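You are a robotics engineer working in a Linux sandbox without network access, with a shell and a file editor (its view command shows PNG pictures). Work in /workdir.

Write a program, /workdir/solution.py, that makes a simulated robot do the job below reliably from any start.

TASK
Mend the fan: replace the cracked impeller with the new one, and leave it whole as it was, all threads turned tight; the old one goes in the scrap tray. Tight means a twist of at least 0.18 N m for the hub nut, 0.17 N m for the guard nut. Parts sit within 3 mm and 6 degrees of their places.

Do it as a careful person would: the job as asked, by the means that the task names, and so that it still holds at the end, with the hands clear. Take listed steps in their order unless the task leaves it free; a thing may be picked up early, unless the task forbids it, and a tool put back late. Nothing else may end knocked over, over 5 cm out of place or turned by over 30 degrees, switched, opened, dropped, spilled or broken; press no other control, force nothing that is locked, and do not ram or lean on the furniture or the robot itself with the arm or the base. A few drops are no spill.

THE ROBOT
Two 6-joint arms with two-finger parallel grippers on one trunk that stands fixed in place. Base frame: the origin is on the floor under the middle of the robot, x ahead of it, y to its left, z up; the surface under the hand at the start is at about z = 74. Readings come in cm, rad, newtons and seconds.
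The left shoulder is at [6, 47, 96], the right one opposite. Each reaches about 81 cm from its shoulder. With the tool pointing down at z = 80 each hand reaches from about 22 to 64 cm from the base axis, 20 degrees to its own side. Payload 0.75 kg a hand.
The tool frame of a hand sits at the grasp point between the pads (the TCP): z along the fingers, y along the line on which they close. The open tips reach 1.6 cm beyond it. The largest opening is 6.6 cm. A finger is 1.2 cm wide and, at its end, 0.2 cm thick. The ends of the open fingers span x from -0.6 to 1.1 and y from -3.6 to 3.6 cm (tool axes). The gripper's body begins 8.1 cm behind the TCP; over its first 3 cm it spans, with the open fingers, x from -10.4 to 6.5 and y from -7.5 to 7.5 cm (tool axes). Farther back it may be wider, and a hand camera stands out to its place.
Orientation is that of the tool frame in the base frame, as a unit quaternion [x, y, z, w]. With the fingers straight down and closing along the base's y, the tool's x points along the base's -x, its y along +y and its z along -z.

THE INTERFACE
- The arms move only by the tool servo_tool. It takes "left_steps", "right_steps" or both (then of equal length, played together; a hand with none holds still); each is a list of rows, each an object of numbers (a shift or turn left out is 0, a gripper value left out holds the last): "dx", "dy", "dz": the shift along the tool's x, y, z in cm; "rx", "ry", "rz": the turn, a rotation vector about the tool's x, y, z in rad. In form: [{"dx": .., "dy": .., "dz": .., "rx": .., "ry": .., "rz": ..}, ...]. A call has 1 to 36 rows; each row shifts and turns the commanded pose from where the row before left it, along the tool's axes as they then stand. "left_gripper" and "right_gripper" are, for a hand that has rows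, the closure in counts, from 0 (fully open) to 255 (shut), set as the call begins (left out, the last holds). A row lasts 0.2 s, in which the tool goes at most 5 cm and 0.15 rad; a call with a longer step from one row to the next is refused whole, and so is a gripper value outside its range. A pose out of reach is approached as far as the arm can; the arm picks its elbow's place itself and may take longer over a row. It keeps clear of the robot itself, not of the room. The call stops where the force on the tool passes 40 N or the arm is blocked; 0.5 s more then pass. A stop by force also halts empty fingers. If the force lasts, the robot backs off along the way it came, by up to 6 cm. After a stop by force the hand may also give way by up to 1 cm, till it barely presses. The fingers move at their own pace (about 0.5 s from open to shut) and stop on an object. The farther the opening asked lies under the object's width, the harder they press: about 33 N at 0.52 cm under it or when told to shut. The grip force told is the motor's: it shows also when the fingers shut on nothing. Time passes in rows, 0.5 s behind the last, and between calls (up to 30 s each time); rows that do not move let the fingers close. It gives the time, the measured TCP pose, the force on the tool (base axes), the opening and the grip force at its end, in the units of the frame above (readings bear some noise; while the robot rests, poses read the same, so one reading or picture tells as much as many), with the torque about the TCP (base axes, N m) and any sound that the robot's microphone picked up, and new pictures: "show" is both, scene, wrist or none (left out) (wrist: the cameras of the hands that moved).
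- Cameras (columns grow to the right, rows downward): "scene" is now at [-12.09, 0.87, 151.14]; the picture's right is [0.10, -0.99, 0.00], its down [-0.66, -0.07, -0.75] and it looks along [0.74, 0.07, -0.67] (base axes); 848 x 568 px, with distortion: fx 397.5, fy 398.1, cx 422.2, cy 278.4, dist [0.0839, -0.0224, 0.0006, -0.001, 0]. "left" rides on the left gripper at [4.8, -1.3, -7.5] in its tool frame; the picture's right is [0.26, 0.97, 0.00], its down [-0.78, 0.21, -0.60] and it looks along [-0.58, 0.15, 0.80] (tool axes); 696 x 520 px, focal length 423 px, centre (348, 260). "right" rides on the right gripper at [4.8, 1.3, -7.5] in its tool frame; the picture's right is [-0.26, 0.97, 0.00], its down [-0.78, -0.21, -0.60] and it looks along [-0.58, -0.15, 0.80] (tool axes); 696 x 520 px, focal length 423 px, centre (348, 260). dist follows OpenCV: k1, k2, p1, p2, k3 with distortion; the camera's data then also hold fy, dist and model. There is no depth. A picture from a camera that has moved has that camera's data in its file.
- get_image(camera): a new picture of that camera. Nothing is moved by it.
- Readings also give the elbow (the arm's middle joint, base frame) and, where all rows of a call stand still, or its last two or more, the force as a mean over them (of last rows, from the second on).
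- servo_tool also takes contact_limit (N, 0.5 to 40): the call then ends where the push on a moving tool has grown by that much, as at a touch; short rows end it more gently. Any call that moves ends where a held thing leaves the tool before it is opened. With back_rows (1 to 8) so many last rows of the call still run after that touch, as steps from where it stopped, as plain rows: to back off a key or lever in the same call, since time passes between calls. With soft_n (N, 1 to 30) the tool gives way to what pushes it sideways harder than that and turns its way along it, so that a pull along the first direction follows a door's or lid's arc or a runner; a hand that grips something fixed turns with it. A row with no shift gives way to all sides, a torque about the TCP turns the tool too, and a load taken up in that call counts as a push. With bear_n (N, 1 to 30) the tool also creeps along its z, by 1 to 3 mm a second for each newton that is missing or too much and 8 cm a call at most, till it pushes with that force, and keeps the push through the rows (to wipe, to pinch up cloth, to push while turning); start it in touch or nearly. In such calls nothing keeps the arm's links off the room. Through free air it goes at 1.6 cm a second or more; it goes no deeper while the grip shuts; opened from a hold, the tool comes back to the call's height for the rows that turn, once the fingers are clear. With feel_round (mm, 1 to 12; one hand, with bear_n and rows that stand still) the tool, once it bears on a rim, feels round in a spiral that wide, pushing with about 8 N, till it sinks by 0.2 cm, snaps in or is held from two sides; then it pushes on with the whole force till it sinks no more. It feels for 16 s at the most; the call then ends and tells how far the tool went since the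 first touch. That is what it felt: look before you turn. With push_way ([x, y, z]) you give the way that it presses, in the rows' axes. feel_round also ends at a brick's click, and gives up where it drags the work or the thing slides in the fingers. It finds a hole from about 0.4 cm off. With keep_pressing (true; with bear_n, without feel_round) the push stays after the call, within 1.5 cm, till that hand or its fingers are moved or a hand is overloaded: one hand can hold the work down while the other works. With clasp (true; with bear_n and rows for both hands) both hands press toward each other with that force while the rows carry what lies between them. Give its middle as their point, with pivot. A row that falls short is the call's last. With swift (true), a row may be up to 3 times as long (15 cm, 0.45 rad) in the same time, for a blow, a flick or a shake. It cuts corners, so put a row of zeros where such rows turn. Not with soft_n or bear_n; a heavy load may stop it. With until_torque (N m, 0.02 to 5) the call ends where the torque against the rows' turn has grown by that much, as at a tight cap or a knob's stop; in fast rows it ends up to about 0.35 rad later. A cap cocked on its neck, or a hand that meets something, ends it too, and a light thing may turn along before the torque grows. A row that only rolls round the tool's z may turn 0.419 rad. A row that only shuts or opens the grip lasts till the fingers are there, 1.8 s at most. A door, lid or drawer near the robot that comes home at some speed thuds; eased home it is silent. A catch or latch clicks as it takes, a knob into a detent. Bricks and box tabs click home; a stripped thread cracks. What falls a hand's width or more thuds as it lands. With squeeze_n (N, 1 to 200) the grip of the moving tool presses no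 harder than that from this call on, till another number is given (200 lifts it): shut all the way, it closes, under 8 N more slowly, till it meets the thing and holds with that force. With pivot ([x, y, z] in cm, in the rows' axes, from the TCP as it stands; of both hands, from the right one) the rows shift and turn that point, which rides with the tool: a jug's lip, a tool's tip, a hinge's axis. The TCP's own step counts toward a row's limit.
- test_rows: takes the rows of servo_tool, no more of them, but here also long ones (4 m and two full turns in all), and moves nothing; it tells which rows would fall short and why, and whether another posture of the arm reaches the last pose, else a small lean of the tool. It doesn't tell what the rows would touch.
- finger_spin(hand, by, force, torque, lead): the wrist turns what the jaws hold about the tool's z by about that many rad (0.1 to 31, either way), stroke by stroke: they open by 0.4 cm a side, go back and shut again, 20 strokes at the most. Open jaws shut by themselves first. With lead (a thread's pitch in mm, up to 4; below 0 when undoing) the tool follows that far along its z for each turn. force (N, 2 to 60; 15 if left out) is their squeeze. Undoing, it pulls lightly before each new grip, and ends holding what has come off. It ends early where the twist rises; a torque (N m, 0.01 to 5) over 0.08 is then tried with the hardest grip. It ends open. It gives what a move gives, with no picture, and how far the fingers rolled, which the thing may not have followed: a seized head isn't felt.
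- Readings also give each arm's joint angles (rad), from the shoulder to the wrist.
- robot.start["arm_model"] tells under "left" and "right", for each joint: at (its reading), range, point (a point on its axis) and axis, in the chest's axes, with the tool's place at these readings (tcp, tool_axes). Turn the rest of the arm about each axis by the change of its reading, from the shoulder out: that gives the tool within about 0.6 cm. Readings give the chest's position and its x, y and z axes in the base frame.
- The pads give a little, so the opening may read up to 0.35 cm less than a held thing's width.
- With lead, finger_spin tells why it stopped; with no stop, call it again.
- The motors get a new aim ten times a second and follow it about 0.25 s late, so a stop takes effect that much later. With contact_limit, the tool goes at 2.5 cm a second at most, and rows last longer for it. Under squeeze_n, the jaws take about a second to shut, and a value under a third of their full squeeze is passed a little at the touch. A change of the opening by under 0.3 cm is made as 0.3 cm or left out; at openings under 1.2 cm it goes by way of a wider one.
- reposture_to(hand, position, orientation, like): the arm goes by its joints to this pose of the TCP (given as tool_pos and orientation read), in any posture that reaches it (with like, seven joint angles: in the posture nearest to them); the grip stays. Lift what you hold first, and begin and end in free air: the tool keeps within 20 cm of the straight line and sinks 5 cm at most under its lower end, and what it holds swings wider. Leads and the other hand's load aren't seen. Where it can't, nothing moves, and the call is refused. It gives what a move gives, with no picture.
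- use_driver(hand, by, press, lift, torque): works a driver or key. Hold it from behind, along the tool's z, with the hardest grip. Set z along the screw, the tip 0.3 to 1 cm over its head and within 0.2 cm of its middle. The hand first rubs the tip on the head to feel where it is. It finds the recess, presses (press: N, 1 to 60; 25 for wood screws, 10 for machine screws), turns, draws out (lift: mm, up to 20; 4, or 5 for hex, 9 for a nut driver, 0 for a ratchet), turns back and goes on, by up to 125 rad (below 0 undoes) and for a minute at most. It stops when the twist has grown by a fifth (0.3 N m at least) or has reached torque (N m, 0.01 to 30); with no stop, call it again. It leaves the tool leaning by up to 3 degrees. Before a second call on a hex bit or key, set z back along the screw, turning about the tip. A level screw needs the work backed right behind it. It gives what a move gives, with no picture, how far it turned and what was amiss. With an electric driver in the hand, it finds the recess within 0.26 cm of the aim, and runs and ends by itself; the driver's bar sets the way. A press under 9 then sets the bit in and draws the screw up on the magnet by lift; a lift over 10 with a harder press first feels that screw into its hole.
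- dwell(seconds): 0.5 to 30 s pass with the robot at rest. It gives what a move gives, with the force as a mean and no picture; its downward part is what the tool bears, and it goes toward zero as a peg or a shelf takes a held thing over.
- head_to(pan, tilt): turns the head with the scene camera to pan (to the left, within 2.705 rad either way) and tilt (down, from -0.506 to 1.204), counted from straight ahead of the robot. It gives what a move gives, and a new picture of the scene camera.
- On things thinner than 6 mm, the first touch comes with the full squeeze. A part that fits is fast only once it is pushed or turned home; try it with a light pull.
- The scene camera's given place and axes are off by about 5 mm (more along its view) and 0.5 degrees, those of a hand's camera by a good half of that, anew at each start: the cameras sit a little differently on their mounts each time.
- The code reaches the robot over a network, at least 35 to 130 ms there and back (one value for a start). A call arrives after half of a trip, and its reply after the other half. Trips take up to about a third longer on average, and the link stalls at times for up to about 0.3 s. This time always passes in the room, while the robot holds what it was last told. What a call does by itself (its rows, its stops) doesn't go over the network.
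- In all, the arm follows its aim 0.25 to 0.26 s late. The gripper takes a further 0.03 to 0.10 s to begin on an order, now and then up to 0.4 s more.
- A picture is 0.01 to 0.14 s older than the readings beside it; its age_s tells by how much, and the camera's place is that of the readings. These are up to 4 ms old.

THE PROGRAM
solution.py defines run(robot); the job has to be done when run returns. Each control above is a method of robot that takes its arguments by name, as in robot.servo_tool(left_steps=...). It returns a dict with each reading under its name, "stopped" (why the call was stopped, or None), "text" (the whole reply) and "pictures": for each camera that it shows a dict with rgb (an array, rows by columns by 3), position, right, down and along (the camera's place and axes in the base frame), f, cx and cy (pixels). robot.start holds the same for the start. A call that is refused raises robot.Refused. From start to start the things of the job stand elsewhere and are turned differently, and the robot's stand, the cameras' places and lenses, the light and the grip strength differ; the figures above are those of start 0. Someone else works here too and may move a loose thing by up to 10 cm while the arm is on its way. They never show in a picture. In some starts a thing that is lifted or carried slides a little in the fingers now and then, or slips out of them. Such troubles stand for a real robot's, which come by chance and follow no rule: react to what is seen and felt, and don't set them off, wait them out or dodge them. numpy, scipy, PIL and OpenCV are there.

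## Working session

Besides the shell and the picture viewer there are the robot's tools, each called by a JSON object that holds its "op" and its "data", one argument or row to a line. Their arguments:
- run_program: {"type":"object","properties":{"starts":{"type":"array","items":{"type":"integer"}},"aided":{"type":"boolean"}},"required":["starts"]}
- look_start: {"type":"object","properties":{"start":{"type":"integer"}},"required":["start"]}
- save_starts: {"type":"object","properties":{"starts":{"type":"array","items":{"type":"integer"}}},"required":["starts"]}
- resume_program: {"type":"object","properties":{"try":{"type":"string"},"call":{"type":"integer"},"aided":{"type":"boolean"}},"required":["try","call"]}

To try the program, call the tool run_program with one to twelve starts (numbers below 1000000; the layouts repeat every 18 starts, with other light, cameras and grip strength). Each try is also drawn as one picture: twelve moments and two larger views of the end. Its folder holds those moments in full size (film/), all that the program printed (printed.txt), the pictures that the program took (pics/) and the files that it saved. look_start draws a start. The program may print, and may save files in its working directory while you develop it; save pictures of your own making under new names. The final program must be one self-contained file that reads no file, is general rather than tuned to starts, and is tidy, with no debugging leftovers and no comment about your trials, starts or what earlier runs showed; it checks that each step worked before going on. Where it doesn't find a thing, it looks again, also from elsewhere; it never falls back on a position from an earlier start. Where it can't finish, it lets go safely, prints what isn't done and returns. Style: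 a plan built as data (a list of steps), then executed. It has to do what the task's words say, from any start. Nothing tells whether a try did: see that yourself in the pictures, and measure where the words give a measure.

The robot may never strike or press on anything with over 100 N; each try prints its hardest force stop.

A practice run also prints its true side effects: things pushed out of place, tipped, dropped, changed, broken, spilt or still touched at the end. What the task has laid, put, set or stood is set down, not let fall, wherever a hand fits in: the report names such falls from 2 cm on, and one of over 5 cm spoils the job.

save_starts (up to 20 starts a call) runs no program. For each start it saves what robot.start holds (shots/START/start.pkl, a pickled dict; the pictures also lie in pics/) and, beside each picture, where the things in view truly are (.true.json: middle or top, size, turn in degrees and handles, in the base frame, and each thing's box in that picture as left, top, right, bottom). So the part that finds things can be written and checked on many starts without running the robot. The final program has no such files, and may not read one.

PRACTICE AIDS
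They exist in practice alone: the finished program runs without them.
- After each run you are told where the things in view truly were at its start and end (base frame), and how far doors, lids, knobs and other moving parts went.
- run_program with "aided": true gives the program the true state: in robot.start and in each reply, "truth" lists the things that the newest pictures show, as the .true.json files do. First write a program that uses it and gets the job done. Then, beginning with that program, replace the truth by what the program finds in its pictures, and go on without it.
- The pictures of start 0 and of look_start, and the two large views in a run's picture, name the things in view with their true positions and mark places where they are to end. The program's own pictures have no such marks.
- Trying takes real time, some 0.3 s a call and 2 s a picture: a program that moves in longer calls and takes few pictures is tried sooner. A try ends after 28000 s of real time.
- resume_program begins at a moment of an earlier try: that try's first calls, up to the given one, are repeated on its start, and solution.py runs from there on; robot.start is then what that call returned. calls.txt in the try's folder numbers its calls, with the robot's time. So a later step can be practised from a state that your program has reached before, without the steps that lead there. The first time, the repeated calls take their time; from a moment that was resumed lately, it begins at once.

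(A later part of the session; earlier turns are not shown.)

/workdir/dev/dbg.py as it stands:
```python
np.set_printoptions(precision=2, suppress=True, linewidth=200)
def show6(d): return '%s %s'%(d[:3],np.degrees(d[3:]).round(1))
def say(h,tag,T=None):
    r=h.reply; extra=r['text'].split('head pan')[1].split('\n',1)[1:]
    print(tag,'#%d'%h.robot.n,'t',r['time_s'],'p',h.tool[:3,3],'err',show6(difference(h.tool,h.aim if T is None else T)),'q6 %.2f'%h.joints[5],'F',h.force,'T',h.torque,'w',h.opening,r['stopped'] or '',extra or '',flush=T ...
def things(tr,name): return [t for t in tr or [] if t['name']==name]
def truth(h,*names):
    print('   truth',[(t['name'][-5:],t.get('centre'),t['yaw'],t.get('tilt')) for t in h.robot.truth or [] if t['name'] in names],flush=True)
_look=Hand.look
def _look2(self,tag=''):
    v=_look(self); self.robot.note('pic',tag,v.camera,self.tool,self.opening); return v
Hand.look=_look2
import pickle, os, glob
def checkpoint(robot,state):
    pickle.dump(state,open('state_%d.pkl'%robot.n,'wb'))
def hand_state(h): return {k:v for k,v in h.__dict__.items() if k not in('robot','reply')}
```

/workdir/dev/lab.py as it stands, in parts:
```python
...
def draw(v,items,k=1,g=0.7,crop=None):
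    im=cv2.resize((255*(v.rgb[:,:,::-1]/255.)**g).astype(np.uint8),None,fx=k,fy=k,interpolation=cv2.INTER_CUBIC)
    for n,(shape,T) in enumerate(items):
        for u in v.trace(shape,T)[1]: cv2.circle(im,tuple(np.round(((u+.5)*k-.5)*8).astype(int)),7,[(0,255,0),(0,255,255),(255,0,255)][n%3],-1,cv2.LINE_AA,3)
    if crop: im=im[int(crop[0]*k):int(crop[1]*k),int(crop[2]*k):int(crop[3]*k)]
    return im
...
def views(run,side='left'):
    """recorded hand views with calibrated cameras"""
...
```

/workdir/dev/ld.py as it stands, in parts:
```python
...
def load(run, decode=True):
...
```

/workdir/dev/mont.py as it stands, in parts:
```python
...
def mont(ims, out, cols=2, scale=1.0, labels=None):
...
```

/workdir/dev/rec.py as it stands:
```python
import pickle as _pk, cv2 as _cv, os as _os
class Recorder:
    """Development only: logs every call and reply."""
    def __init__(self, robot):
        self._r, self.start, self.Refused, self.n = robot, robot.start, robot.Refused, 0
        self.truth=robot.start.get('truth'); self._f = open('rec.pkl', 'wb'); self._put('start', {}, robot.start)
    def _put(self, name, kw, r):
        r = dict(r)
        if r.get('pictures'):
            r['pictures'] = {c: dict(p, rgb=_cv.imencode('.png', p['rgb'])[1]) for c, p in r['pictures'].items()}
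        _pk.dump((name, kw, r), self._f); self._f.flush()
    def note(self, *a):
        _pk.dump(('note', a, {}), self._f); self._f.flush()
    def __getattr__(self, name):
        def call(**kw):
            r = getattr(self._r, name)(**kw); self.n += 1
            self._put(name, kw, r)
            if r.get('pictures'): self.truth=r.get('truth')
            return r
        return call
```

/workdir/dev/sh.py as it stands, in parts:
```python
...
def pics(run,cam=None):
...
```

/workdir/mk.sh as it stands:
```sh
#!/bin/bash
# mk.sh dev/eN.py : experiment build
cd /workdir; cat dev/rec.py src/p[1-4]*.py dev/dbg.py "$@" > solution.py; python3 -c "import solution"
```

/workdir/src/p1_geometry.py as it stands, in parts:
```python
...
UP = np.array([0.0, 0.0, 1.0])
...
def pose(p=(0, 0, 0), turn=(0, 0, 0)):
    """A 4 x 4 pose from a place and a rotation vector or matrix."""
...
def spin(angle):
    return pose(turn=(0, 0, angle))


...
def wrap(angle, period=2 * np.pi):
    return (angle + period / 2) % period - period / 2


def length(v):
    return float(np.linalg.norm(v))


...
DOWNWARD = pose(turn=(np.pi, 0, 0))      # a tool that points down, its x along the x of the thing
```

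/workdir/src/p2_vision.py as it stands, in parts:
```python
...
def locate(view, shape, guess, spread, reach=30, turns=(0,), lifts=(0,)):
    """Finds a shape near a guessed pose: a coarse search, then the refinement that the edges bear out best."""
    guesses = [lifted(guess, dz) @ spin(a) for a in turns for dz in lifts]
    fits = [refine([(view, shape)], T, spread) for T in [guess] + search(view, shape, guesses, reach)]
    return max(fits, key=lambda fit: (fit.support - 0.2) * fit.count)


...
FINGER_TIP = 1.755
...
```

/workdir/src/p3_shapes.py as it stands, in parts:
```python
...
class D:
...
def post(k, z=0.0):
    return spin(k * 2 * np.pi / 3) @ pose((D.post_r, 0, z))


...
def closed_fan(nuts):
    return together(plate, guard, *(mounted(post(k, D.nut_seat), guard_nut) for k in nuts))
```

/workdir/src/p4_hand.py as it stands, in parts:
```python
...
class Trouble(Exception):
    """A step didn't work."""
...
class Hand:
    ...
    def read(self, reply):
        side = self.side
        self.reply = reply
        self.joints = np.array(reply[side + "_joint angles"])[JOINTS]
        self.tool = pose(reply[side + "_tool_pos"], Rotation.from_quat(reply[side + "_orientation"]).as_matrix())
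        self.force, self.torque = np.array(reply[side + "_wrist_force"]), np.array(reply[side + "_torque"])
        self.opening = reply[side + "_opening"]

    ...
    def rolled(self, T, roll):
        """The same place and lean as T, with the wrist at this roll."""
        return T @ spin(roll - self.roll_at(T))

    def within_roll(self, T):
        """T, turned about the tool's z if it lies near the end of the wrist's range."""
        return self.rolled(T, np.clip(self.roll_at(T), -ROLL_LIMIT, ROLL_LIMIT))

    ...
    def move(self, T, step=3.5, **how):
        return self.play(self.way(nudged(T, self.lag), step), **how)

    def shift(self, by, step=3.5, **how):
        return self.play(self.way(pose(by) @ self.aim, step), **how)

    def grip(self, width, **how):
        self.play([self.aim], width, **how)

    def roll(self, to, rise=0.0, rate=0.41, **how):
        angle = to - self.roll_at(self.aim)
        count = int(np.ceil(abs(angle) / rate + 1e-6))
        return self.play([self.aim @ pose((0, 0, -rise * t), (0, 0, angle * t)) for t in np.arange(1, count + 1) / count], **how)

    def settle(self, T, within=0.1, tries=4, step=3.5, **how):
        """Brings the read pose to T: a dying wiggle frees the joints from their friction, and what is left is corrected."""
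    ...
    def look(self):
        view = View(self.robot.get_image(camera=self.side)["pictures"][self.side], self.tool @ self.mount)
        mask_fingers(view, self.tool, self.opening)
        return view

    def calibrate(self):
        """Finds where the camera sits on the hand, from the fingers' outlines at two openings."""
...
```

```bash
cd /workdir
python3 - <<'E'
import sys; sys.path.insert(0,'dev')
from lab import *
for run in (9,10,6):
  print('run',run)
  E=load(run,False);n=0
  for nm,kw,r in E:
    if nm not in('note','start'): n+=1
    if r.get('truth') and r.get('pictures') and (n<60 or 100<n<150 or run==6):
        t=r['truth'];fr=[x for x in t if x['name']=='fan frame']
        if fr: print(n,fr[0]['centre'],fr[0]['yaw'],[(x['centre'][2],(x['yaw']-fr[0]['yaw'])%360) for x in t if x['name']=='guard nut'])
    if nm=='finger_spin': print(n,kw,r['text'].split('head pan')[1],r['stopped'],r['left_torque'])
E
python3 dev/sh.py 10 : -t open,nut -c 40,300,200,470 -n 6 -s 0.9 >/dev/null; python3 - <<'E'
import sys; sys.path.insert(0,'/workdir/dev')
from lab import *
V=[v for v in views(10) if 105<v.n<150]
mont([draw(v,[],1.3,crop=(20,300,190,480)) for v in V[:8]],'/workdir/v/a.png',4,1,[f'{v.n} {v.tag}' for v in V[:8]])
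E
```

```text
run 9
0 [41.7, 22.0, 79.7] -71.0 [(85.7, 0.0), (85.7, 0.0), (85.7, 0.0)]
4 [41.7, 22.0, 79.7] -71.0 [(85.7, 0.0), (85.7, 0.0), (85.7, 0.0)]
6 [41.7, 22.0, 79.7] -71.0 [(85.7, 0.0), (85.7, 0.0), (85.7, 0.0)]
8 [41.7, 22.0, 79.7] -71.0 [(85.7, 0.0), (85.7, 0.0), (85.7, 0.0)]
10 [41.7, 22.0, 79.7] -71.0 [(85.7, 0.0), (85.7, 0.0), (85.7, 0.0)]
13 [41.7, 22.0, 79.7] -71.0 [(85.7, 0.0), (85.7, 0.0), (85.7, 0.0)]
15 [41.7, 22.0, 79.7] -71.0 [(85.7, 0.0), (85.7, 0.0), (85.7, 0.0)]
23 [41.7, 22.0, 79.7] -72.0 [(85.7, 0.0), (85.7, 66.0), (85.7, 0.0)]
28 [41.7, 22.0, 79.7] -72.0 [(85.7, 0.0), (85.8, 32.0), (85.7, 0.0)]
33 [41.7, 22.0, 79.7] -72.0 [(85.7, 0.0), (85.9, 357.0), (85.7, 0.0)]
38 [41.7, 22.0, 79.7] -72.0 [(85.7, 0.0), (86.0, 323.0), (85.7, 0.0)]
43 [41.7, 22.0, 79.7] -72.0 [(85.7, 0.0), (86.1, 288.0), (85.7, 0.0)]
45 [41.3, 22.3, 79.8] -72.0 [(85.8, 0.0), (86.2, 288.0), (85.7, 0.0)]
51 [41.2, 22.3, 79.7] -71.0 [(85.7, 0.0), (86.1, 180.0), (85.7, 0.0)]
53 [40.8, 22.7, 79.8] -71.0 [(85.8, 0.0), (86.4, 180.0), (85.7, 0.0)]
59 [42.5, 22.7, 79.7] -79.0 [(85.7, 0.0), (86.2, 310.0), (85.7, 0.0)]
run 10
0 [41.7, 22.0, 79.7] -71.0 [(85.7, 0.0), (85.7, 0.0), (85.7, 0.0)]
4 [41.7, 22.0, 79.7] -71.0 [(85.7, 0.0), (85.7, 0.0), (85.7, 0.0)]
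6 [41.7, 22.0, 79.7] -71.0 [(85.7, 0.0), (85.7, 0.0), (85.7, 0.0)]
8 [41.7, 22.0, 79.7] -71.0 [(85.7, 0.0), (85.7, 0.0), (85.7, 0.0)]
11 [41.7, 22.0, 79.7] -71.0 [(85.7, 0.0), (85.7, 0.0), (85.7, 0.0)]
14 [41.7, 22.0, 79.7] -71.0 [(85.7, 0.0), (85.7, 0.0), (85.7, 0.0)]
17 [41.7, 22.0, 79.7] -71.0 [(85.7, 0.0), (85.7, 0.0), (85.7, 0.0)]
23 [41.7, 22.0, 79.7] -71.0 [(85.7, 0.0), (85.7, 191.0), (85.7, 0.0)]
31 [41.7, 22.0, 79.7] -71.0 [(85.7, 0.0), (85.8, 159.0), (85.7, 0.0)]
38 [41.6, 22.0, 79.7] -71.0 [(85.7, 0.0), (85.9, 128.0), (85.7, 0.0)]
43 [41.6, 22.0, 79.7] -71.0 [(85.7, 0.0), (86.0, 97.0), (85.7, 0.0)]
46 [41.6, 22.0, 79.7] -71.0 [(85.7, 0.0), (86.1, 66.0), (85.7, 0.0)]
49 [41.6, 22.0, 79.7] -71.0 [(85.7, 0.0), (86.1, 67.0), (85.7, 0.0)]
52 [41.6, 22.0, 79.7] -72.0 [(85.7, 0.0), (86.2, 36.0), (85.7, 0.0)]
55 [41.6, 22.0, 79.7] -72.0 [(85.7, 0.0), (86.2, 37.0), (85.7, 0.0)]
58 [41.6, 22.0, 79.7] -72.0 [(85.7, 1.0), (86.3, 6.0), (85.7, 1.0)]
102 [41.6, 22.0, 79.7] -71.0 [(85.7, 0.0), (86.3, 282.0), (85.7, 0.0)]
107 [41.6, 22.0, 79.7] -71.0 [(85.7, 0.0), (86.3, 282.0), (85.7, 0.0)]
109 [41.6, 22.0, 79.7] -71.0 [(85.7, 0.0), (86.3, 282.0), (85.7, 0.0)]
112 [41.6, 22.0, 79.7] -71.0 [(85.7, 0.0), (86.3, 282.0), (85.7, 0.0)]
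119 [41.6, 22.0, 79.7] -71.0 [(85.7, 0.0), (86.3, 282.0), (85.7, 12.0)]
128 [41.6, 22.0, 79.7] -71.0 [(85.7, 0.0), (86.3, 282.0), (85.7, 13.0)]
134 [41.6, 22.0, 79.7] -71.0 [(85.7, 0.0), (86.3, 282.0), (85.7, 14.0)]
141 [42.0, 21.3, 79.7] -67.0 [(85.7, 1.0), (86.3, 282.0), (85.7, 13.0)]
148 [42.5, 21.2, 79.7] -65.0 [(85.7, 1.0), (86.3, 281.0), (85.7, 12.0)]
run 6
0 [41.7, 22.0, 79.7] -71.0 [(85.7, 0.0), (85.7, 0.0), (85.7, 0.0)]
3 [41.7, 22.0, 79.7] -71.0 [(85.7, 0.0), (85.7, 0.0), (85.7, 0.0)]
5 [41.7, 22.0, 79.7] -71.0 [(85.7, 0.0), (85.7, 0.0), (85.7, 0.0)]
12 [41.7, 22.0, 79.7] -71.0 [(85.7, 0.0), (85.7, 0.0), (85.7, 0.0)]
14 [41.7, 22.0, 79.7] -71.0 [(85.7, 0.0), (85.7, 0.0), (85.7, 0.0)]
15 {'hand': 'left', 'by': -12, 'force': 30, 'lead': -1.0} , tilt: [0.302, 0.805]
fingers rolled: -9.076
strokes: 4 None [0.03, -0.01, 0.01]
16 [41.7, 22.0, 79.7] -71.0 [(85.7, 353.0), (85.8, 161.0), (85.7, 0.0)]
17 {'hand': 'left', 'by': -12, 'force': 30, 'lead': -1.0} , tilt: [0.302, 0.805]
fingers rolled: -12.008
strokes: 5 None [0.02, 0.0, 0.01]
18 [41.6, 22.0, 79.7] -71.0 [(85.7, 354.0), (86.0, 127.0), (85.7, 0.0)]
19 {'hand': 'left', 'by': -12, 'force': 30, 'lead': -1.0} , tilt: [0.302, 0.805]
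fingers rolled: -12.008
strokes: 5 None [0.02, -0.06, 0.01]
20 [41.6, 22.0, 79.7] -71.0 [(85.7, 353.0), (86.2, 90.0), (85.7, 0.0)]
22 [41.6, 22.0, 79.7] -71.0 [(85.7, 353.0), (86.2, 90.0), (85.7, 0.0)]
24 [41.6, 22.0, 79.7] -71.0 [(85.7, 353.0), (86.2, 90.0), (85.7, 0.0)]
```

View /workdir/v/a.png

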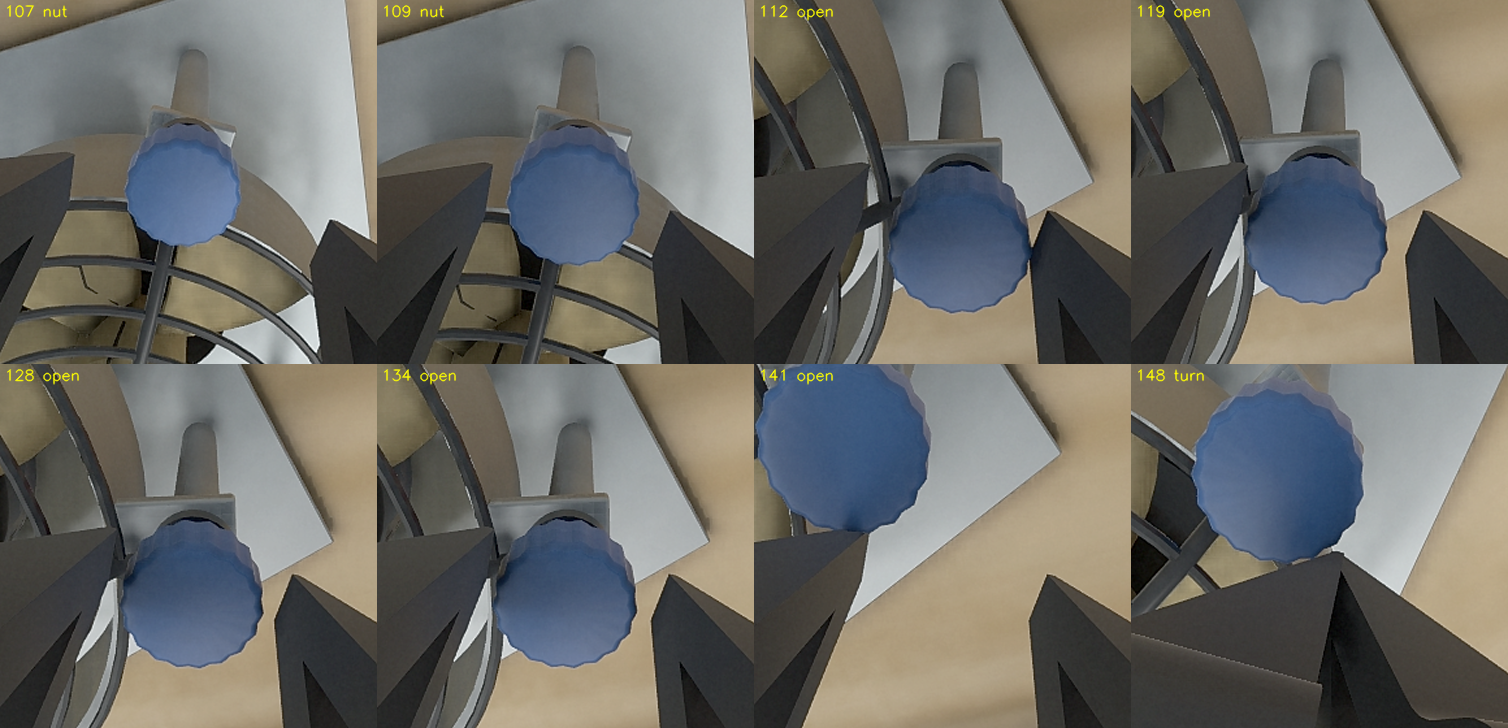

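```bash
cd /workdir && sed -n 108,120p runs/010_start1/calls.txt | cut -c1-150; cat > dev/e10.py <<'E'
def run(robot):
    print([k for k in robot.start])
    robot=Recorder(robot)
    def go(rows,**kw):
        r=robot.servo_tool(left_steps=rows,show='wrist',**kw)
        t=r['truth'];fr=things(t,'fan frame')[0]
        print('t',r['time_s'],'q6 %.1f'%np.degrees(r['left_joint angles'][6]),r['left_tool_pos'],'T',r['left_torque'],'F',r['left_wrist_force'],r['left_opening'],r['left_grip_force'],fr['yaw'],[(x['centre'][2],(x['yaw']-fr['yaw'])%360) for x in things(t,'guard nut')],r['stopped'] or '')
    go([{}],left_gripper=255)
    for k in range(14): go([dict(rz=-0.025)]*2+[{}])
    for k in range(8): go([dict(rz=-0.05)]*6+[{}])
E
./mk.sh dev/e10.py
```

```text
108 194.9 s servo_tool
109 195.0 s get_image
110 198.1 s servo_tool
111 201.3 s servo_tool
112 201.3 s get_image
113 204.4 s servo_tool
114 207.4 s servo_tool
115 208.4 s servo_tool
116 211.9 s servo_tool
117 212.9 s servo_tool
118 216.6 s servo_tool
119 216.7 s get_image
120 219.8 s servo_tool
```

{"op": "resume_program", "data": {
  "try": "010_start1",
  "call": 114,
  "aided": true
}}

```text
start 1: the program ran to its end; ended at 241 s after 23 calls; force stops 0; side effects: fan nut2 is still touched; picture: runs/011_start1/film.png
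truly, at the start (base frame, cm): fan frame middle [41.7, 22.0, 79.7], turned -71.0 degrees; new impeller middle [52.4, 58.6, 76.0], turned 141.0 degrees; fan guard middle [42.7, 22.3, 86.3], turned -71.0 degrees; hub nut middle [41.7, 22.0, 85.0], turned -71.0 degrees; guard nut middle [51.1, 25.1, 85.7], turned -71.0 degrees; guard nut middle [34.3, 28.5, 85.7], turned -71.0 degrees; guard nut middle [39.7, 12.3, 85.7], turned -71.0 degrees; cracked impeller middle [41.7, 22.0, 81.8], turned -71.0 degrees; fan scrap top [37.0, -15.7, 74.4], turned -89.0 degrees; scrap tray middle [37.0, -15.7, 75.7], turned -89.0 degrees; leaflet middle [73.5, 12.2, 87.3], turned -105.0 degrees
truly, at the end (base frame, cm): fan frame middle [41.6, 22.1, 79.7], turned -72.0 degrees; new impeller middle [52.4, 58.6, 76.0], turned 141.0 degrees; fan guard middle [42.6, 22.4, 86.3], turned -72.0 degrees; hub nut middle [41.6, 22.1, 85.0], turned -72.0 degrees; guard nut middle [51.0, 25.2, 85.7], turned -71.0 degrees; guard nut middle [34.1, 28.6, 86.3], turned -150.0 degrees; guard nut middle [39.6, 12.3, 85.7], turned -59.0 degrees; cracked impeller middle [41.6, 22.1, 81.8], turned -72.0 degrees; fan scrap top [37.0, -15.7, 74.4], turned -89.0 degrees; scrap tray middle [37.0, -15.7, 75.7], turned -89.0 degrees; leaflet middle [73.5, 12.2, 87.3], turned -105.0 degrees
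11, 87.65] T [0.01, -0.08, -0.31] F [-1.4, 1.6, -0.1] 2.3 33.5 -71.0 [(85.7, 0.0), (86.3, 282.0), (85.7, 10.0)] 
t 215.6 q6 -148.6 [39.49, 12.1, 87.65] T [-0.03, -0.01, -0.44] F [-1.1, 1.3, -0.4] 2.3 33.2 -71.0 [(85.7, 0.0), (86.3, 282.0), (85.7, 10.0)] 
t 216.8 q6 -145.8 [39.48, 12.1, 87.66] T [-0.07, 0.01, -0.5] F [-1.5, 1.0, 0.5] 2.3 32.9 -71.0 [(85.7, 0.0), (86.3, 282.0), (85.7, 11.0)] 
t 218.0 q6 -143.3 [39.43, 12.09, 87.67] T [-0.02, -0.06, -0.51] F [-1.7, 2.4, 1.0] 2.3 32.4 -71.0 [(85.7, 0.0), (86.3, 282.0), (85.7, 11.0)] 
t 219.2 q6 -140.3 [39.48, 12.08, 87.67] T [-0.03, -0.06, -0.48] F [-0.7, 1.5, -0.9] 2.3 33.1 -71.0 [(85.7, 0.0), (86.3, 282.0), (85.7, 11.0)] 
t 220.4 q6 -137.2 [39.47, 12.07, 87.67] T [-0.02, 0.06, -0.48] F [0.1, 0.5, -0.5] 2.3 32.7 -71.0 [(85.7, 0.0), (86.3, 282.0), (85.7, 11.0)] 
t 221.6 q6 -134.1 [39.49, 12.05, 87.68] T [0.06, -0.02, -0.3] F [0.5, 0.1, 0.5] 2.3 33.1 -71.0 [(85.7, 0.0), (86.3, 282.0), (85.7, 11.0)] 
t 222.8 q6 -131.3 [39.49, 12.05, 87.68] T [-0.02, 0.01, -0.36] F [-1.0, 1.1, -0.3] 2.3 33.1 -71.0 [(85.7, 0.0), (86.3, 282.0), (85.7, 11.0)] 
t 224.0 q6 -128.7 [39.49, 12.05, 87.69] T [-0.04, -0.01, -0.41] F [0.0, 1.4, -0.8] 2.26 32.8 -71.0 [(85.7, 0.0), (86.3, 282.0), (85.7, 11.0)] 
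t 225.2 q6 -126.1 [39.48, 12.04, 87.69] T [0.01, 0.08, -0.54] F [0.6, 1.2, 0.7] 2.3 33.6 -71.0 [(85.7, 0.0), (86.3, 282.0), (85.7, 11.0)] 
t 227.2 q6 -108.5 [39.5, 12.04, 87.7] T [0.0, 0.05, -0.55] F [-0.4, 0.7, 0.3] 2.3 33.2 -71.0 [(85.7, 0.0), (86.3, 282.0), (85.7, 11.0)] 
t 229.2 q6 -91.3 [39.4, 11.96, 87.69] T [0.05, 0.04, -0.46] F [-0.5, 0.4, -0.1] 2.26 32.8 -71.0 [(85.7, 0.0), (86.3, 282.0), (85.7, 12.0)] 
t 231.2 q6 -74.2 [39.38, 11.81, 87.71] T [0.04, 0.01, -0.44] F [0.6, -2.0, 0.6] 2.26 32.5 -71.0 [(85.7, 0.0), (86.3, 282.0), (85.7, 12.0)] 
t 233.2 q6 -56.9 [39.5, 11.88, 87.71] T [0.01, 0.07, -0.4] F [2.4, -0.9, 1.3] 2.26 32.8 -71.0 [(85.7, 0.0), (86.3, 282.0), (85.7, 12.0)] 
t 235.2 q6 -39.8 [39.53, 11.84, 87.73] T [-0.03, -0.05, -0.38] F [-0.5, 0.7, -0.1] 2.26 32.9 -72.0 [(85.7, 1.0), (86.3, 282.0), (85.7, 13.0)] 
t 237.2 q6 -22.6 [39.57, 11.91, 87.76] T [-0.07, 0.12, -0.36] F [1.3, -1.1, 1.9] 2.26 33.1 -72.0 [(85.7, 1.0), (86.3, 282.0), (85.7, 13.0)] 
t 239.2 q6 -5.4 [39.62, 11.94, 87.77] T [0.0, 0.04, -0.35] F [1.9, -1.5, 3.2] 2.26 32.4 -72.0 [(85.7, 1.0), (86.3, 282.0), (85.7, 13.0)] 
t 241.2 q6 11.7 [39.61, 12.01, 87.77] T [-0.07, -0.08, -0.3] F [2.2, -0.4, 0.2] 2.26 33.3 -72.0 [(85.7, 1.0), (86.3, 282.0), (85.7, 13.0)]
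```

```bash
cd /workdir && cut -c1-200 runs/011_start1/printed.txt | head -8; python3 - <<'E'
import sys; sys.path.insert(0,'/workdir/dev')
from lab import *
P=pics('runs/011_start1','left')
mont([(255*(p['rgb'][60:290,200:470,::-1]/255.)**.7).astype(np.uint8) for p in [P[i] for i in (0,2,4,8,14,17,19,22)]],'/workdir/v/a.png',4,1.4)
E
```

```text
['stopped', 'text', 'time_s', 'left_tool_pos', 'left_orientation', 'left_wrist_force', 'left_torque', 'left_opening', 'left_grip_force', 'left_joint angles', 'left_elbow', 'right_tool_pos', 'right_ori
t 208.4 q6 -164.7 [39.51, 12.12, 87.63] T [0.01, 0.01, 0.05] F [0.2, 0.5, 0.0] 2.3 33.2 -71.0 [(85.7, 0.0), (86.3, 282.0), (85.7, 0.0)] 
t 209.6 q6 -162.8 [39.51, 12.12, 87.64] T [-0.17, 0.02, -0.17] F [-0.8, 1.7, 0.3] 2.3 32.7 -71.0 [(85.7, 0.0), (86.3, 282.0), (85.7, 1.0)] 
t 210.8 q6 -159.6 [39.51, 12.12, 87.64] T [-0.13, -0.02, -0.13] F [-0.7, 2.0, 0.2] 2.3 32.4 -71.0 [(85.7, 0.0), (86.3, 282.0), (85.7, 5.0)] 
t 212.0 q6 -157.0 [39.51, 12.11, 87.64] T [0.1, -0.1, -0.14] F [-0.9, 1.2, 0.5] 2.3 32.6 -71.0 [(85.7, 0.0), (86.3, 282.0), (85.7, 7.0)] 
t 213.2 q6 -154.1 [39.51, 12.11, 87.64] T [0.01, -0.09, -0.29] F [-1.9, 0.7, 0.0] 2.3 32.6 -71.0 [(85.7, 0.0), (86.3, 282.0), (85.7, 9.0)] 
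t 214.4 q6 -151.5 [39.49, 12.11, 87.65] T [0.01, -0.08, -0.31] F [-1.4, 1.6, -0.1] 2.3 33.5 -71.0 [(85.7, 0.0), (86.3, 282.0), (85.7, 10.0)] 
t 215.6 q6 -148.6 [39.49, 12.1, 87.65] T [-0.03, -0.01, -0.44] F [-1.1, 1.3, -0.4] 2.3 33.2 -71.0 [(85.7, 0.0), (86.3, 282.0), (85.7, 10.0)] 
```

View /workdir/v/a.png

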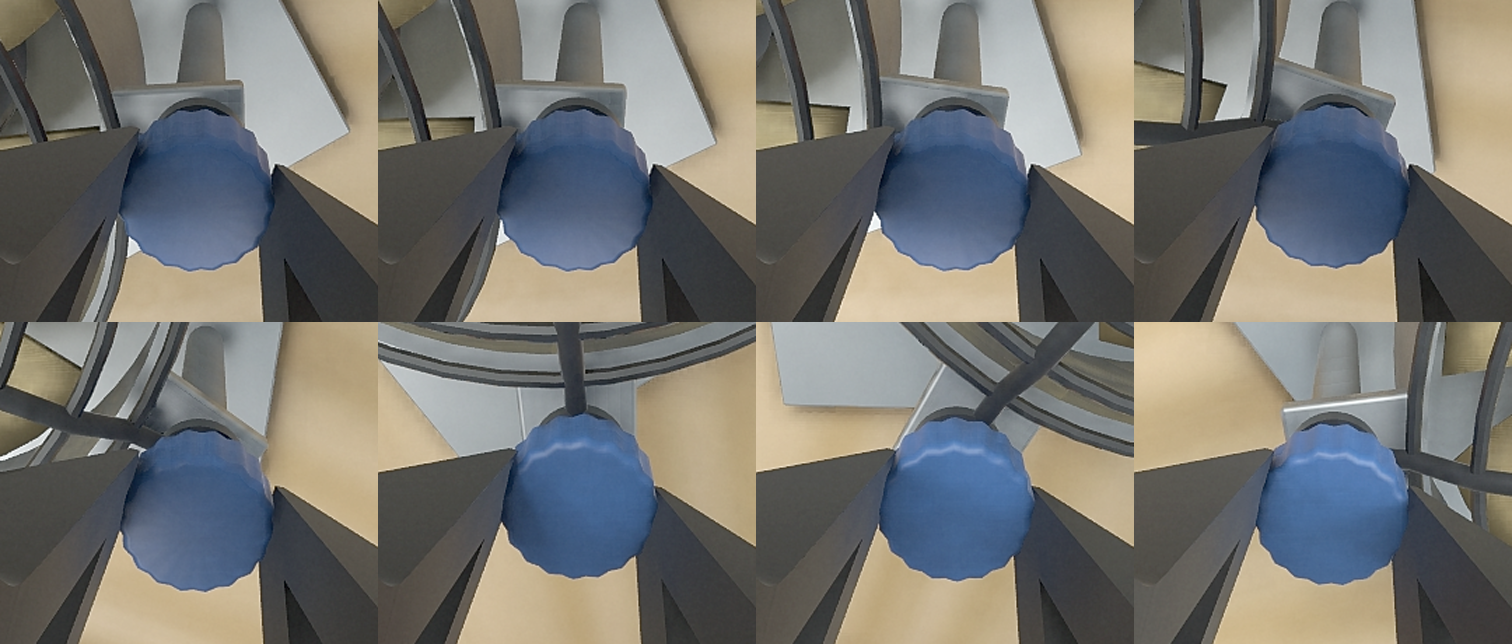

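```bash
cd /workdir && cat > dev/e10.py <<'E'
def run(robot):
    robot=Recorder(robot)
    def rep(tag,r):
        t=robot.get_image(camera='left')['truth'];fr=things(t,'fan frame')[0]
        print(tag,'q6 %.1f'%np.degrees(r['left_joint angles'][6]),r['left_tool_pos'],'Tz',r['left_torque'][2],'Fz',r['left_wrist_force'][2],r['left_opening'],fr['yaw'],[(x['centre'][2],(x['yaw']-fr['yaw'])%360) for x in things(t,'guard nut')],r['stopped'] or '',r['text'].split('head pan')[1].split('\n',1)[1:] or '')
    def go(tag,rows,**kw): rep(tag,robot.servo_tool(left_steps=rows,**kw))
    go('roll',[dict(rz=-0.2)]*5)
    go('grip',[{}],left_gripper=255)
    for k in range(5): go('cw',[dict(rz=0.025)]*2+[{}])
    for k in range(6): go('ccw',[dict(rz=-0.04)]*2+[{}])
    go('open',[{}],left_gripper=132)
    go('deeper',[dict(dz=0.25)]*3)
    go('grip',[{}],left_gripper=255)
    for k in range(6): go('ccw',[dict(rz=-0.04)]*3+[{}])
    go('open',[{}],left_gripper=132)
    rep('spin',robot.finger_spin(hand='left',by=-3,force=60,torque=1.0,lead=-1.0))
E
./mk.sh dev/e10.py
```

```text
(no output)
```

{"op": "resume_program", "data": {
  "try": "010_start1",
  "call": 114,
  "aided": true
}}

```text
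start 1: the program ran to its end; ended at 250 s after 48 calls; force stops 0; side effects: none; picture: runs/012_start1/film.png
truly, at the start (base frame, cm): fan frame middle [41.7, 22.0, 79.7], turned -71.0 degrees; new impeller middle [52.4, 58.6, 76.0], turned 141.0 degrees; fan guard middle [42.7, 22.3, 86.3], turned -71.0 degrees; hub nut middle [41.7, 22.0, 85.0], turned -71.0 degrees; guard nut middle [51.1, 25.1, 85.7], turned -71.0 degrees; guard nut middle [34.3, 28.5, 85.7], turned -71.0 degrees; guard nut middle [39.7, 12.3, 85.7], turned -71.0 degrees; cracked impeller middle [41.7, 22.0, 81.8], turned -71.0 degrees; fan scrap top [37.0, -15.7, 74.4], turned -89.0 degrees; scrap tray middle [37.0, -15.7, 75.7], turned -89.0 degrees; leaflet middle [73.5, 12.2, 87.3], turned -105.0 degrees
truly, at the end (base frame, cm): fan frame middle [41.6, 22.0, 79.7], turned -71.0 degrees; new impeller middle [52.4, 58.6, 76.0], turned 141.0 degrees; fan guard middle [42.6, 22.3, 86.3], turned -71.0 degrees; hub nut middle [41.6, 22.0, 85.0], turned -71.0 degrees; guard nut middle [51.0, 25.2, 85.7], turned -71.0 degrees; guard nut middle [34.1, 28.5, 86.3], turned -149.0 degrees; guard nut middle [39.6, 12.3, 85.7], turned 60.0 degrees; cracked impeller middle [41.6, 22.0, 81.8], turned -71.0 degrees; fan scrap top [37.0, -15.7, 74.4], turned -89.0 degrees; scrap tray middle [37.0, -15.7, 75.7], turned -89.0 degrees; leaflet middle [73.5, 12.2, 87.3], turned -105.0 degrees
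7, 0.0)]  
grip q6 -107.9 [39.53, 12.1, 87.65] Tz -0.11 Fz -0.1 2.3 -72.0 [(85.7, 0.0), (86.3, 282.0), (85.7, 1.0)]  
cw q6 -109.5 [39.54, 12.09, 87.65] Tz 0.22 Fz 1.3 2.3 -72.0 [(85.7, 0.0), (86.3, 282.0), (85.7, 359.0)]  
cw q6 -112.3 [39.54, 12.09, 87.64] Tz 0.27 Fz 2.8 2.3 -72.0 [(85.7, 0.0), (86.3, 282.0), (85.7, 356.0)]  
cw q6 -115.0 [39.54, 12.09, 87.64] Tz 0.28 Fz 0.8 2.3 -72.0 [(85.7, 0.0), (86.3, 282.0), (85.7, 353.0)]  
cw q6 -117.9 [39.54, 12.09, 87.64] Tz 0.31 Fz 0.8 2.3 -72.0 [(85.7, 0.0), (86.3, 282.0), (85.7, 351.0)]  
cw q6 -120.7 [39.54, 12.09, 87.64] Tz 0.34 Fz 2.2 2.3 -72.0 [(85.7, 0.0), (86.3, 282.0), (85.7, 348.0)]  
ccw q6 -118.4 [39.54, 12.09, 87.65] Tz -0.24 Fz 0.3 2.3 -72.0 [(85.7, 1.0), (86.3, 282.0), (85.7, 350.0)]  
ccw q6 -113.4 [39.53, 12.09, 87.65] Tz -0.26 Fz 1.0 2.3 -72.0 [(85.7, 1.0), (86.3, 282.0), (85.7, 355.0)]  
ccw q6 -108.9 [39.53, 12.1, 87.65] Tz -0.17 Fz -1.1 2.3 -72.0 [(85.7, 1.0), (86.3, 282.0), (85.7, 0.0)]  
ccw q6 -104.3 [39.53, 12.1, 87.65] Tz -0.12 Fz -0.4 2.3 -72.0 [(85.7, 1.0), (86.3, 282.0), (85.7, 4.0)]  
ccw q6 -100.0 [39.53, 12.1, 87.65] Tz -0.2 Fz -0.4 2.3 -72.0 [(85.7, 1.0), (86.3, 282.0), (85.7, 9.0)]  
ccw q6 -95.4 [39.53, 12.09, 87.66] Tz -0.33 Fz -0.8 2.3 -72.0 [(85.7, 1.0), (86.3, 282.0), (85.7, 11.0)]  
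open q6 -94.9 [39.53, 12.08, 87.66] Tz -0.04 Fz -0.1 3.2 -72.0 [(85.7, 1.0), (86.3, 282.0), (85.7, 11.0)]  
deeper q6 -94.7 [39.69, 11.91, 87.46] Tz -0.03 Fz 0.7 3.2 -72.0 [(85.7, 1.0), (86.3, 282.0), (85.7, 11.0)]  
grip q6 -94.6 [39.57, 12.02, 87.41] Tz -0.11 Fz 6.5 2.3 -71.0 [(85.7, 0.0), (86.3, 282.0), (85.7, 10.0)]  
ccw q6 -88.5 [39.64, 12.09, 87.42] Tz -0.5 Fz 8.7 2.34 -71.0 [(85.7, 0.0), (86.3, 282.0), (85.7, 11.0)]  
ccw q6 -81.4 [39.69, 12.17, 87.42] Tz -0.32 Fz 6.3 2.3 -71.0 [(85.7, 0.0), (86.3, 282.0), (85.7, 12.0)]  
ccw q6 -74.4 [39.68, 12.19, 87.41] Tz -0.44 Fz 8.8 2.3 -71.0 [(85.7, 0.0), (86.3, 282.0), (85.7, 12.0)]  
ccw q6 -67.9 [39.62, 12.13, 87.42] Tz -0.46 Fz 5.2 2.34 -71.0 [(85.7, 0.0), (86.3, 282.0), (85.7, 13.0)]  
ccw q6 -60.9 [39.6, 12.05, 87.4] Tz -0.37 Fz 6.5 2.3 -71.0 [(85.7, 0.0), (86.3, 282.0), (85.7, 13.0)]  
ccw q6 -54.2 [39.55, 11.94, 87.39] Tz -0.46 Fz 1.8 2.3 -71.0 [(85.7, 0.0), (86.3, 282.0), (85.7, 13.0)]  
open q6 -53.4 [39.5, 11.91, 87.33] Tz -0.04 Fz 0.7 3.24 -71.0 [(85.7, 0.0), (86.3, 282.0), (85.7, 13.0)]  
spin q6 117.8 [39.47, 12.29, 87.37] Tz 0.01 Fz 0.5 3.74 -71.0 [(85.7, 0.0), (86.3, 282.0), (85.7, 131.0)]  ['fingers rolled: -3.002\nstrokes: 2']
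```

```bash
cd /workdir && tail -3 runs/012_start1/calls.txt; cat > dev/e10.py <<'E'
def run(robot):
    robot=Recorder(robot)
    def rep(tag,r):
        t=robot.get_image(camera='left')['truth'];fr=things(t,'fan frame')[0]
        print(tag,'q6 %.0f'%np.degrees(r['left_joint angles'][6]),r['left_tool_pos'][2],'Tz',r['left_torque'][2],'Fz',r['left_wrist_force'][2],r['left_opening'],[(x['yaw']-fr['yaw'])%360 for x in things(t,'guard nut')][2],r['stopped'] or '',r['text'].split('head pan')[1].split('\n',1)[1:] or '')
    def go(tag,rows,**kw): rep(tag,robot.servo_tool(left_steps=rows,**kw))
    go('up',[dict(dz=-0.25)]*3,left_gripper=132)
    go('grip',[{}],left_gripper=255)
    for k in range(22): go('cw',[dict(rz=0.06)]*2+[{}]*2)
    for k in range(12): go('ccw',[dict(rz=-0.06)]*2+[{}]*2)
E
./mk.sh dev/e10.py
```

```text
160 237.8 s get_image
161 250.1 s finger_spin
162 250.1 s get_image
```

{"op": "resume_program", "data": {
  "try": "012_start1",
  "call": 162,
  "aided": true
}}

```text
start 1: the program ran to its end; ended at 303 s after 72 calls; force stops 0; side effects: fan nut2 is still touched; picture: runs/013_start1/film.png
truly, at the start (base frame, cm): fan frame middle [41.7, 22.0, 79.7], turned -71.0 degrees; new impeller middle [52.4, 58.6, 76.0], turned 141.0 degrees; fan guard middle [42.7, 22.3, 86.3], turned -71.0 degrees; hub nut middle [41.7, 22.0, 85.0], turned -71.0 degrees; guard nut middle [51.1, 25.1, 85.7], turned -71.0 degrees; guard nut middle [34.3, 28.5, 85.7], turned -71.0 degrees; guard nut middle [39.7, 12.3, 85.7], turned -71.0 degrees; cracked impeller middle [41.7, 22.0, 81.8], turned -71.0 degrees; fan scrap top [37.0, -15.7, 74.4], turned -89.0 degrees; scrap tray middle [37.0, -15.7, 75.7], turned -89.0 degrees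; leaflet middle [73.5, 12.2, 87.3], turned -105.0 degrees
truly, at the end (base frame, cm): fan frame middle [41.2, 22.2, 79.7], turned -73.0 degrees; new impeller middle [52.4, 58.6, 76.0], turned 141.0 degrees; fan guard middle [42.2, 22.5, 86.3], turned -73.0 degrees; hub nut middle [41.2, 22.2, 85.0], turned -73.0 degrees; guard nut middle [50.7, 25.0, 85.7], turned -73.0 degrees; guard nut middle [34.0, 28.9, 86.3], turned -151.0 degrees; guard nut middle [38.9, 12.5, 85.7], turned -60.0 degrees; cracked impeller middle [41.2, 22.2, 81.8], turned -73.0 degrees; fan scrap top [37.0, -15.7, 74.4], turned -89.0 degrees; scrap tray middle [37.0, -15.7, 75.7], turned -89.0 degrees; leaflet middle [73.5, 12.2, 87.3], turned -105.0 degrees
up q6 118 87.4 Tz -0.02 Fz -1.7 3.24 131.0  
grip q6 118 87.49 Tz -0.02 Fz -1.6 2.3 133.0  
cw q6 111 87.48 Tz 0.06 Fz 0.1 2.3 126.0  
cw q6 104 87.48 Tz 0.04 Fz -0.2 2.3 120.0  
cw q6 98 87.48 Tz 0.12 Fz -0.4 2.3 113.0  
cw q6 90 87.48 Tz 0.06 Fz 0.3 2.3 106.0  
cw q6 84 87.49 Tz 0.12 Fz -0.6 2.3 100.0  
cw q6 77 87.49 Tz 0.06 Fz -0.6 2.3 93.0  
cw q6 70 87.49 Tz 0.08 Fz -1.0 2.3 87.0  
cw q6 63 87.49 Tz 0.06 Fz -1.8 2.3 80.0  
cw q6 57 87.48 Tz 0.07 Fz -1.6 2.3 73.0  
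cw q6 49 87.48 Tz 0.07 Fz 0.0 2.3 66.0  
cw q6 43 87.46 Tz 0.09 Fz -1.5 2.3 60.0  
cw q6 36 87.46 Tz 0.03 Fz 0.0 2.3 53.0  
cw q6 29 87.46 Tz 0.09 Fz -0.1 2.3 46.0  
cw q6 22 87.45 Tz 0.08 Fz -1.6 2.3 39.0  
cw q6 15 87.45 Tz 0.08 Fz -1.4 2.3 32.0  
cw q6 8 87.45 Tz 0.02 Fz -1.6 2.3 25.0  
cw q6 2 87.45 Tz 0.22 Fz -0.5 2.3 19.0  
cw q6 -5 87.47 Tz 0.41 Fz -0.5 2.3 18.0  
cw q6 -12 87.47 Tz 0.12 Fz -0.5 2.3 12.0  
cw q6 -19 87.46 Tz 0.17 Fz -0.5 2.3 5.0  
cw q6 -26 87.45 Tz 0.21 Fz 0.0 2.3 358.0  
cw q6 -33 87.45 Tz 0.26 Fz 0.1 2.3 351.0  
ccw q6 -28 87.46 Tz -0.17 Fz 0.0 2.3 356.0  
ccw q6 -21 87.46 Tz -0.12 Fz 0.5 2.3 3.0  
ccw q6 -14 87.46 Tz -0.2 Fz -0.5 2.3 10.0  
ccw q6 -7 87.5 Tz -0.32 Fz 0.4 2.3 12.0  
ccw q6 -1 87.51 Tz -0.5 Fz -0.9 2.3 12.0  
ccw q6 6 87.49 Tz -0.44 Fz -0.8 2.3 12.0  
ccw q6 14 87.51 Tz -0.44 Fz -0.4 2.3 12.0  
ccw q6 20 87.53 Tz -0.53 Fz -1.3 2.3 13.0  
ccw q6 27 87.54 Tz -0.34 Fz -0.5 2.3 13.0  
ccw q6 34 87.56 Tz -0.47 Fz 0.3 2.3 13.0  
ccw q6 41 87.57 Tz -0.53 Fz -0.1 2.3 13.0  
ccw q6 48 87.57 Tz -0.39 Fz -0.3 2.3 13.0
```

```bash
cd /workdir
cat > dev/e11.py <<'E'
FANSP=(1,1,1,.06,.06,.1)
def run(robot):
    robot=Recorder(robot)
    L,R=Hand(robot,'left'),Hand(robot,'right')
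    fr=things(robot.start['truth'],'fan frame')[0];fan=pose(np.r_[fr['centre'][:2],74],(0,0,np.radians(fr['yaw']+90)))
    R.move(pose((30,-40,105))@spin(np.pi)@DOWNWARD)
    L.move(L.rolled(pose((38,45,98))@DOWNWARD,0))
    f=L.calibrate()
    L.move(L.rolled(pose(fan[:3,3]+[0,0,28])@DOWNWARD,0),width=3.2)
    on=[0,1,2]
    f=locate(L.look('top'),closed_fan(on),fan,FANSP,60,(-.08,0,.08),(-1,0,1));fan=f.pose
    k=2
    def at(z): return L.within_roll(fan@post(k,z+FINGER_TIP)@DOWNWARD)
    L.move(at(19),width=4.5)
    for z,tol in ((15,0.3),(13.3,0.15)):
        T=at(z);L.settle(T,tol,width=3.2 if z<14 else 4.5)
        f=locate(L.look('nut'),closed_fan(on),fan,FANSP,15);fan=f.pose
    nut=fan@post(k,D.nut_seat)
    def angle():
        t=robot.truth;fr=things(t,'fan frame')[0];return wrap(things(t,'guard nut')[k]['yaw']-fr['yaw'],360)
    def centre(roll):
        nonlocal nut
        L.grip(3.2)
        for i in range(2):
            T=L.rolled(nut@pose((0,0,1.5+FINGER_TIP))@DOWNWARD,roll);L.settle(T,0.12)
            f=locate(L.look('open'),guard_nut,nut,(.3,.3,.3,.001,.001,.001),15)
            if f.support<0.5: raise Trouble('lost')
            d=length(f.pose[:3,3]-nut[:3,3]);nut=f.pose
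            if d<0.12: break
    out=fan[:3,:3]@post(k)[:3,0];tan=np.cross(UP,out)
    for name,push,rate in (('plain fast',0*UP,0.41),('up',0.6*UP,0.1),('down',-0.6*UP,0.1),('out',0.5*out,0.1),('in',-0.5*out,0.1),('tan',0.5*tan,0.1),('-tan',-0.5*tan,0.1),('up2',0.9*UP,0.1),('swift',0*UP,1.2),('spin',None,0),('spin',None,0)):
        centre(0.3);a0=angle()
        if push is None:
            L.read(robot.finger_spin(hand='left',by=-1.0,force=60,torque=1.0,lead=-1.0));L.aim=L.tool;say(L,'spin')
        else:
            L.grip(0);L.shift(push);L.roll(-0.7,rate=rate,**({'swift':True} if rate>1 else {}));say(L,'roll');L.shift(-push)
        L.look('after');a1=angle();print('RESULT',name,a0,'->',a1,things(robot.truth,'fan frame')[0]['centre'],flush=True)
        for i in range(4):
            if angle()<4: break
            centre(-0.3);L.grip(0);L.roll(-0.3+min(1.5,np.radians(angle()+3)),rate=0.1);L.look('back');print('   back',angle(),L.torque[2])
    L.grip(3.2)
E
./mk.sh dev/e11.py
```

```text
(no output)
```

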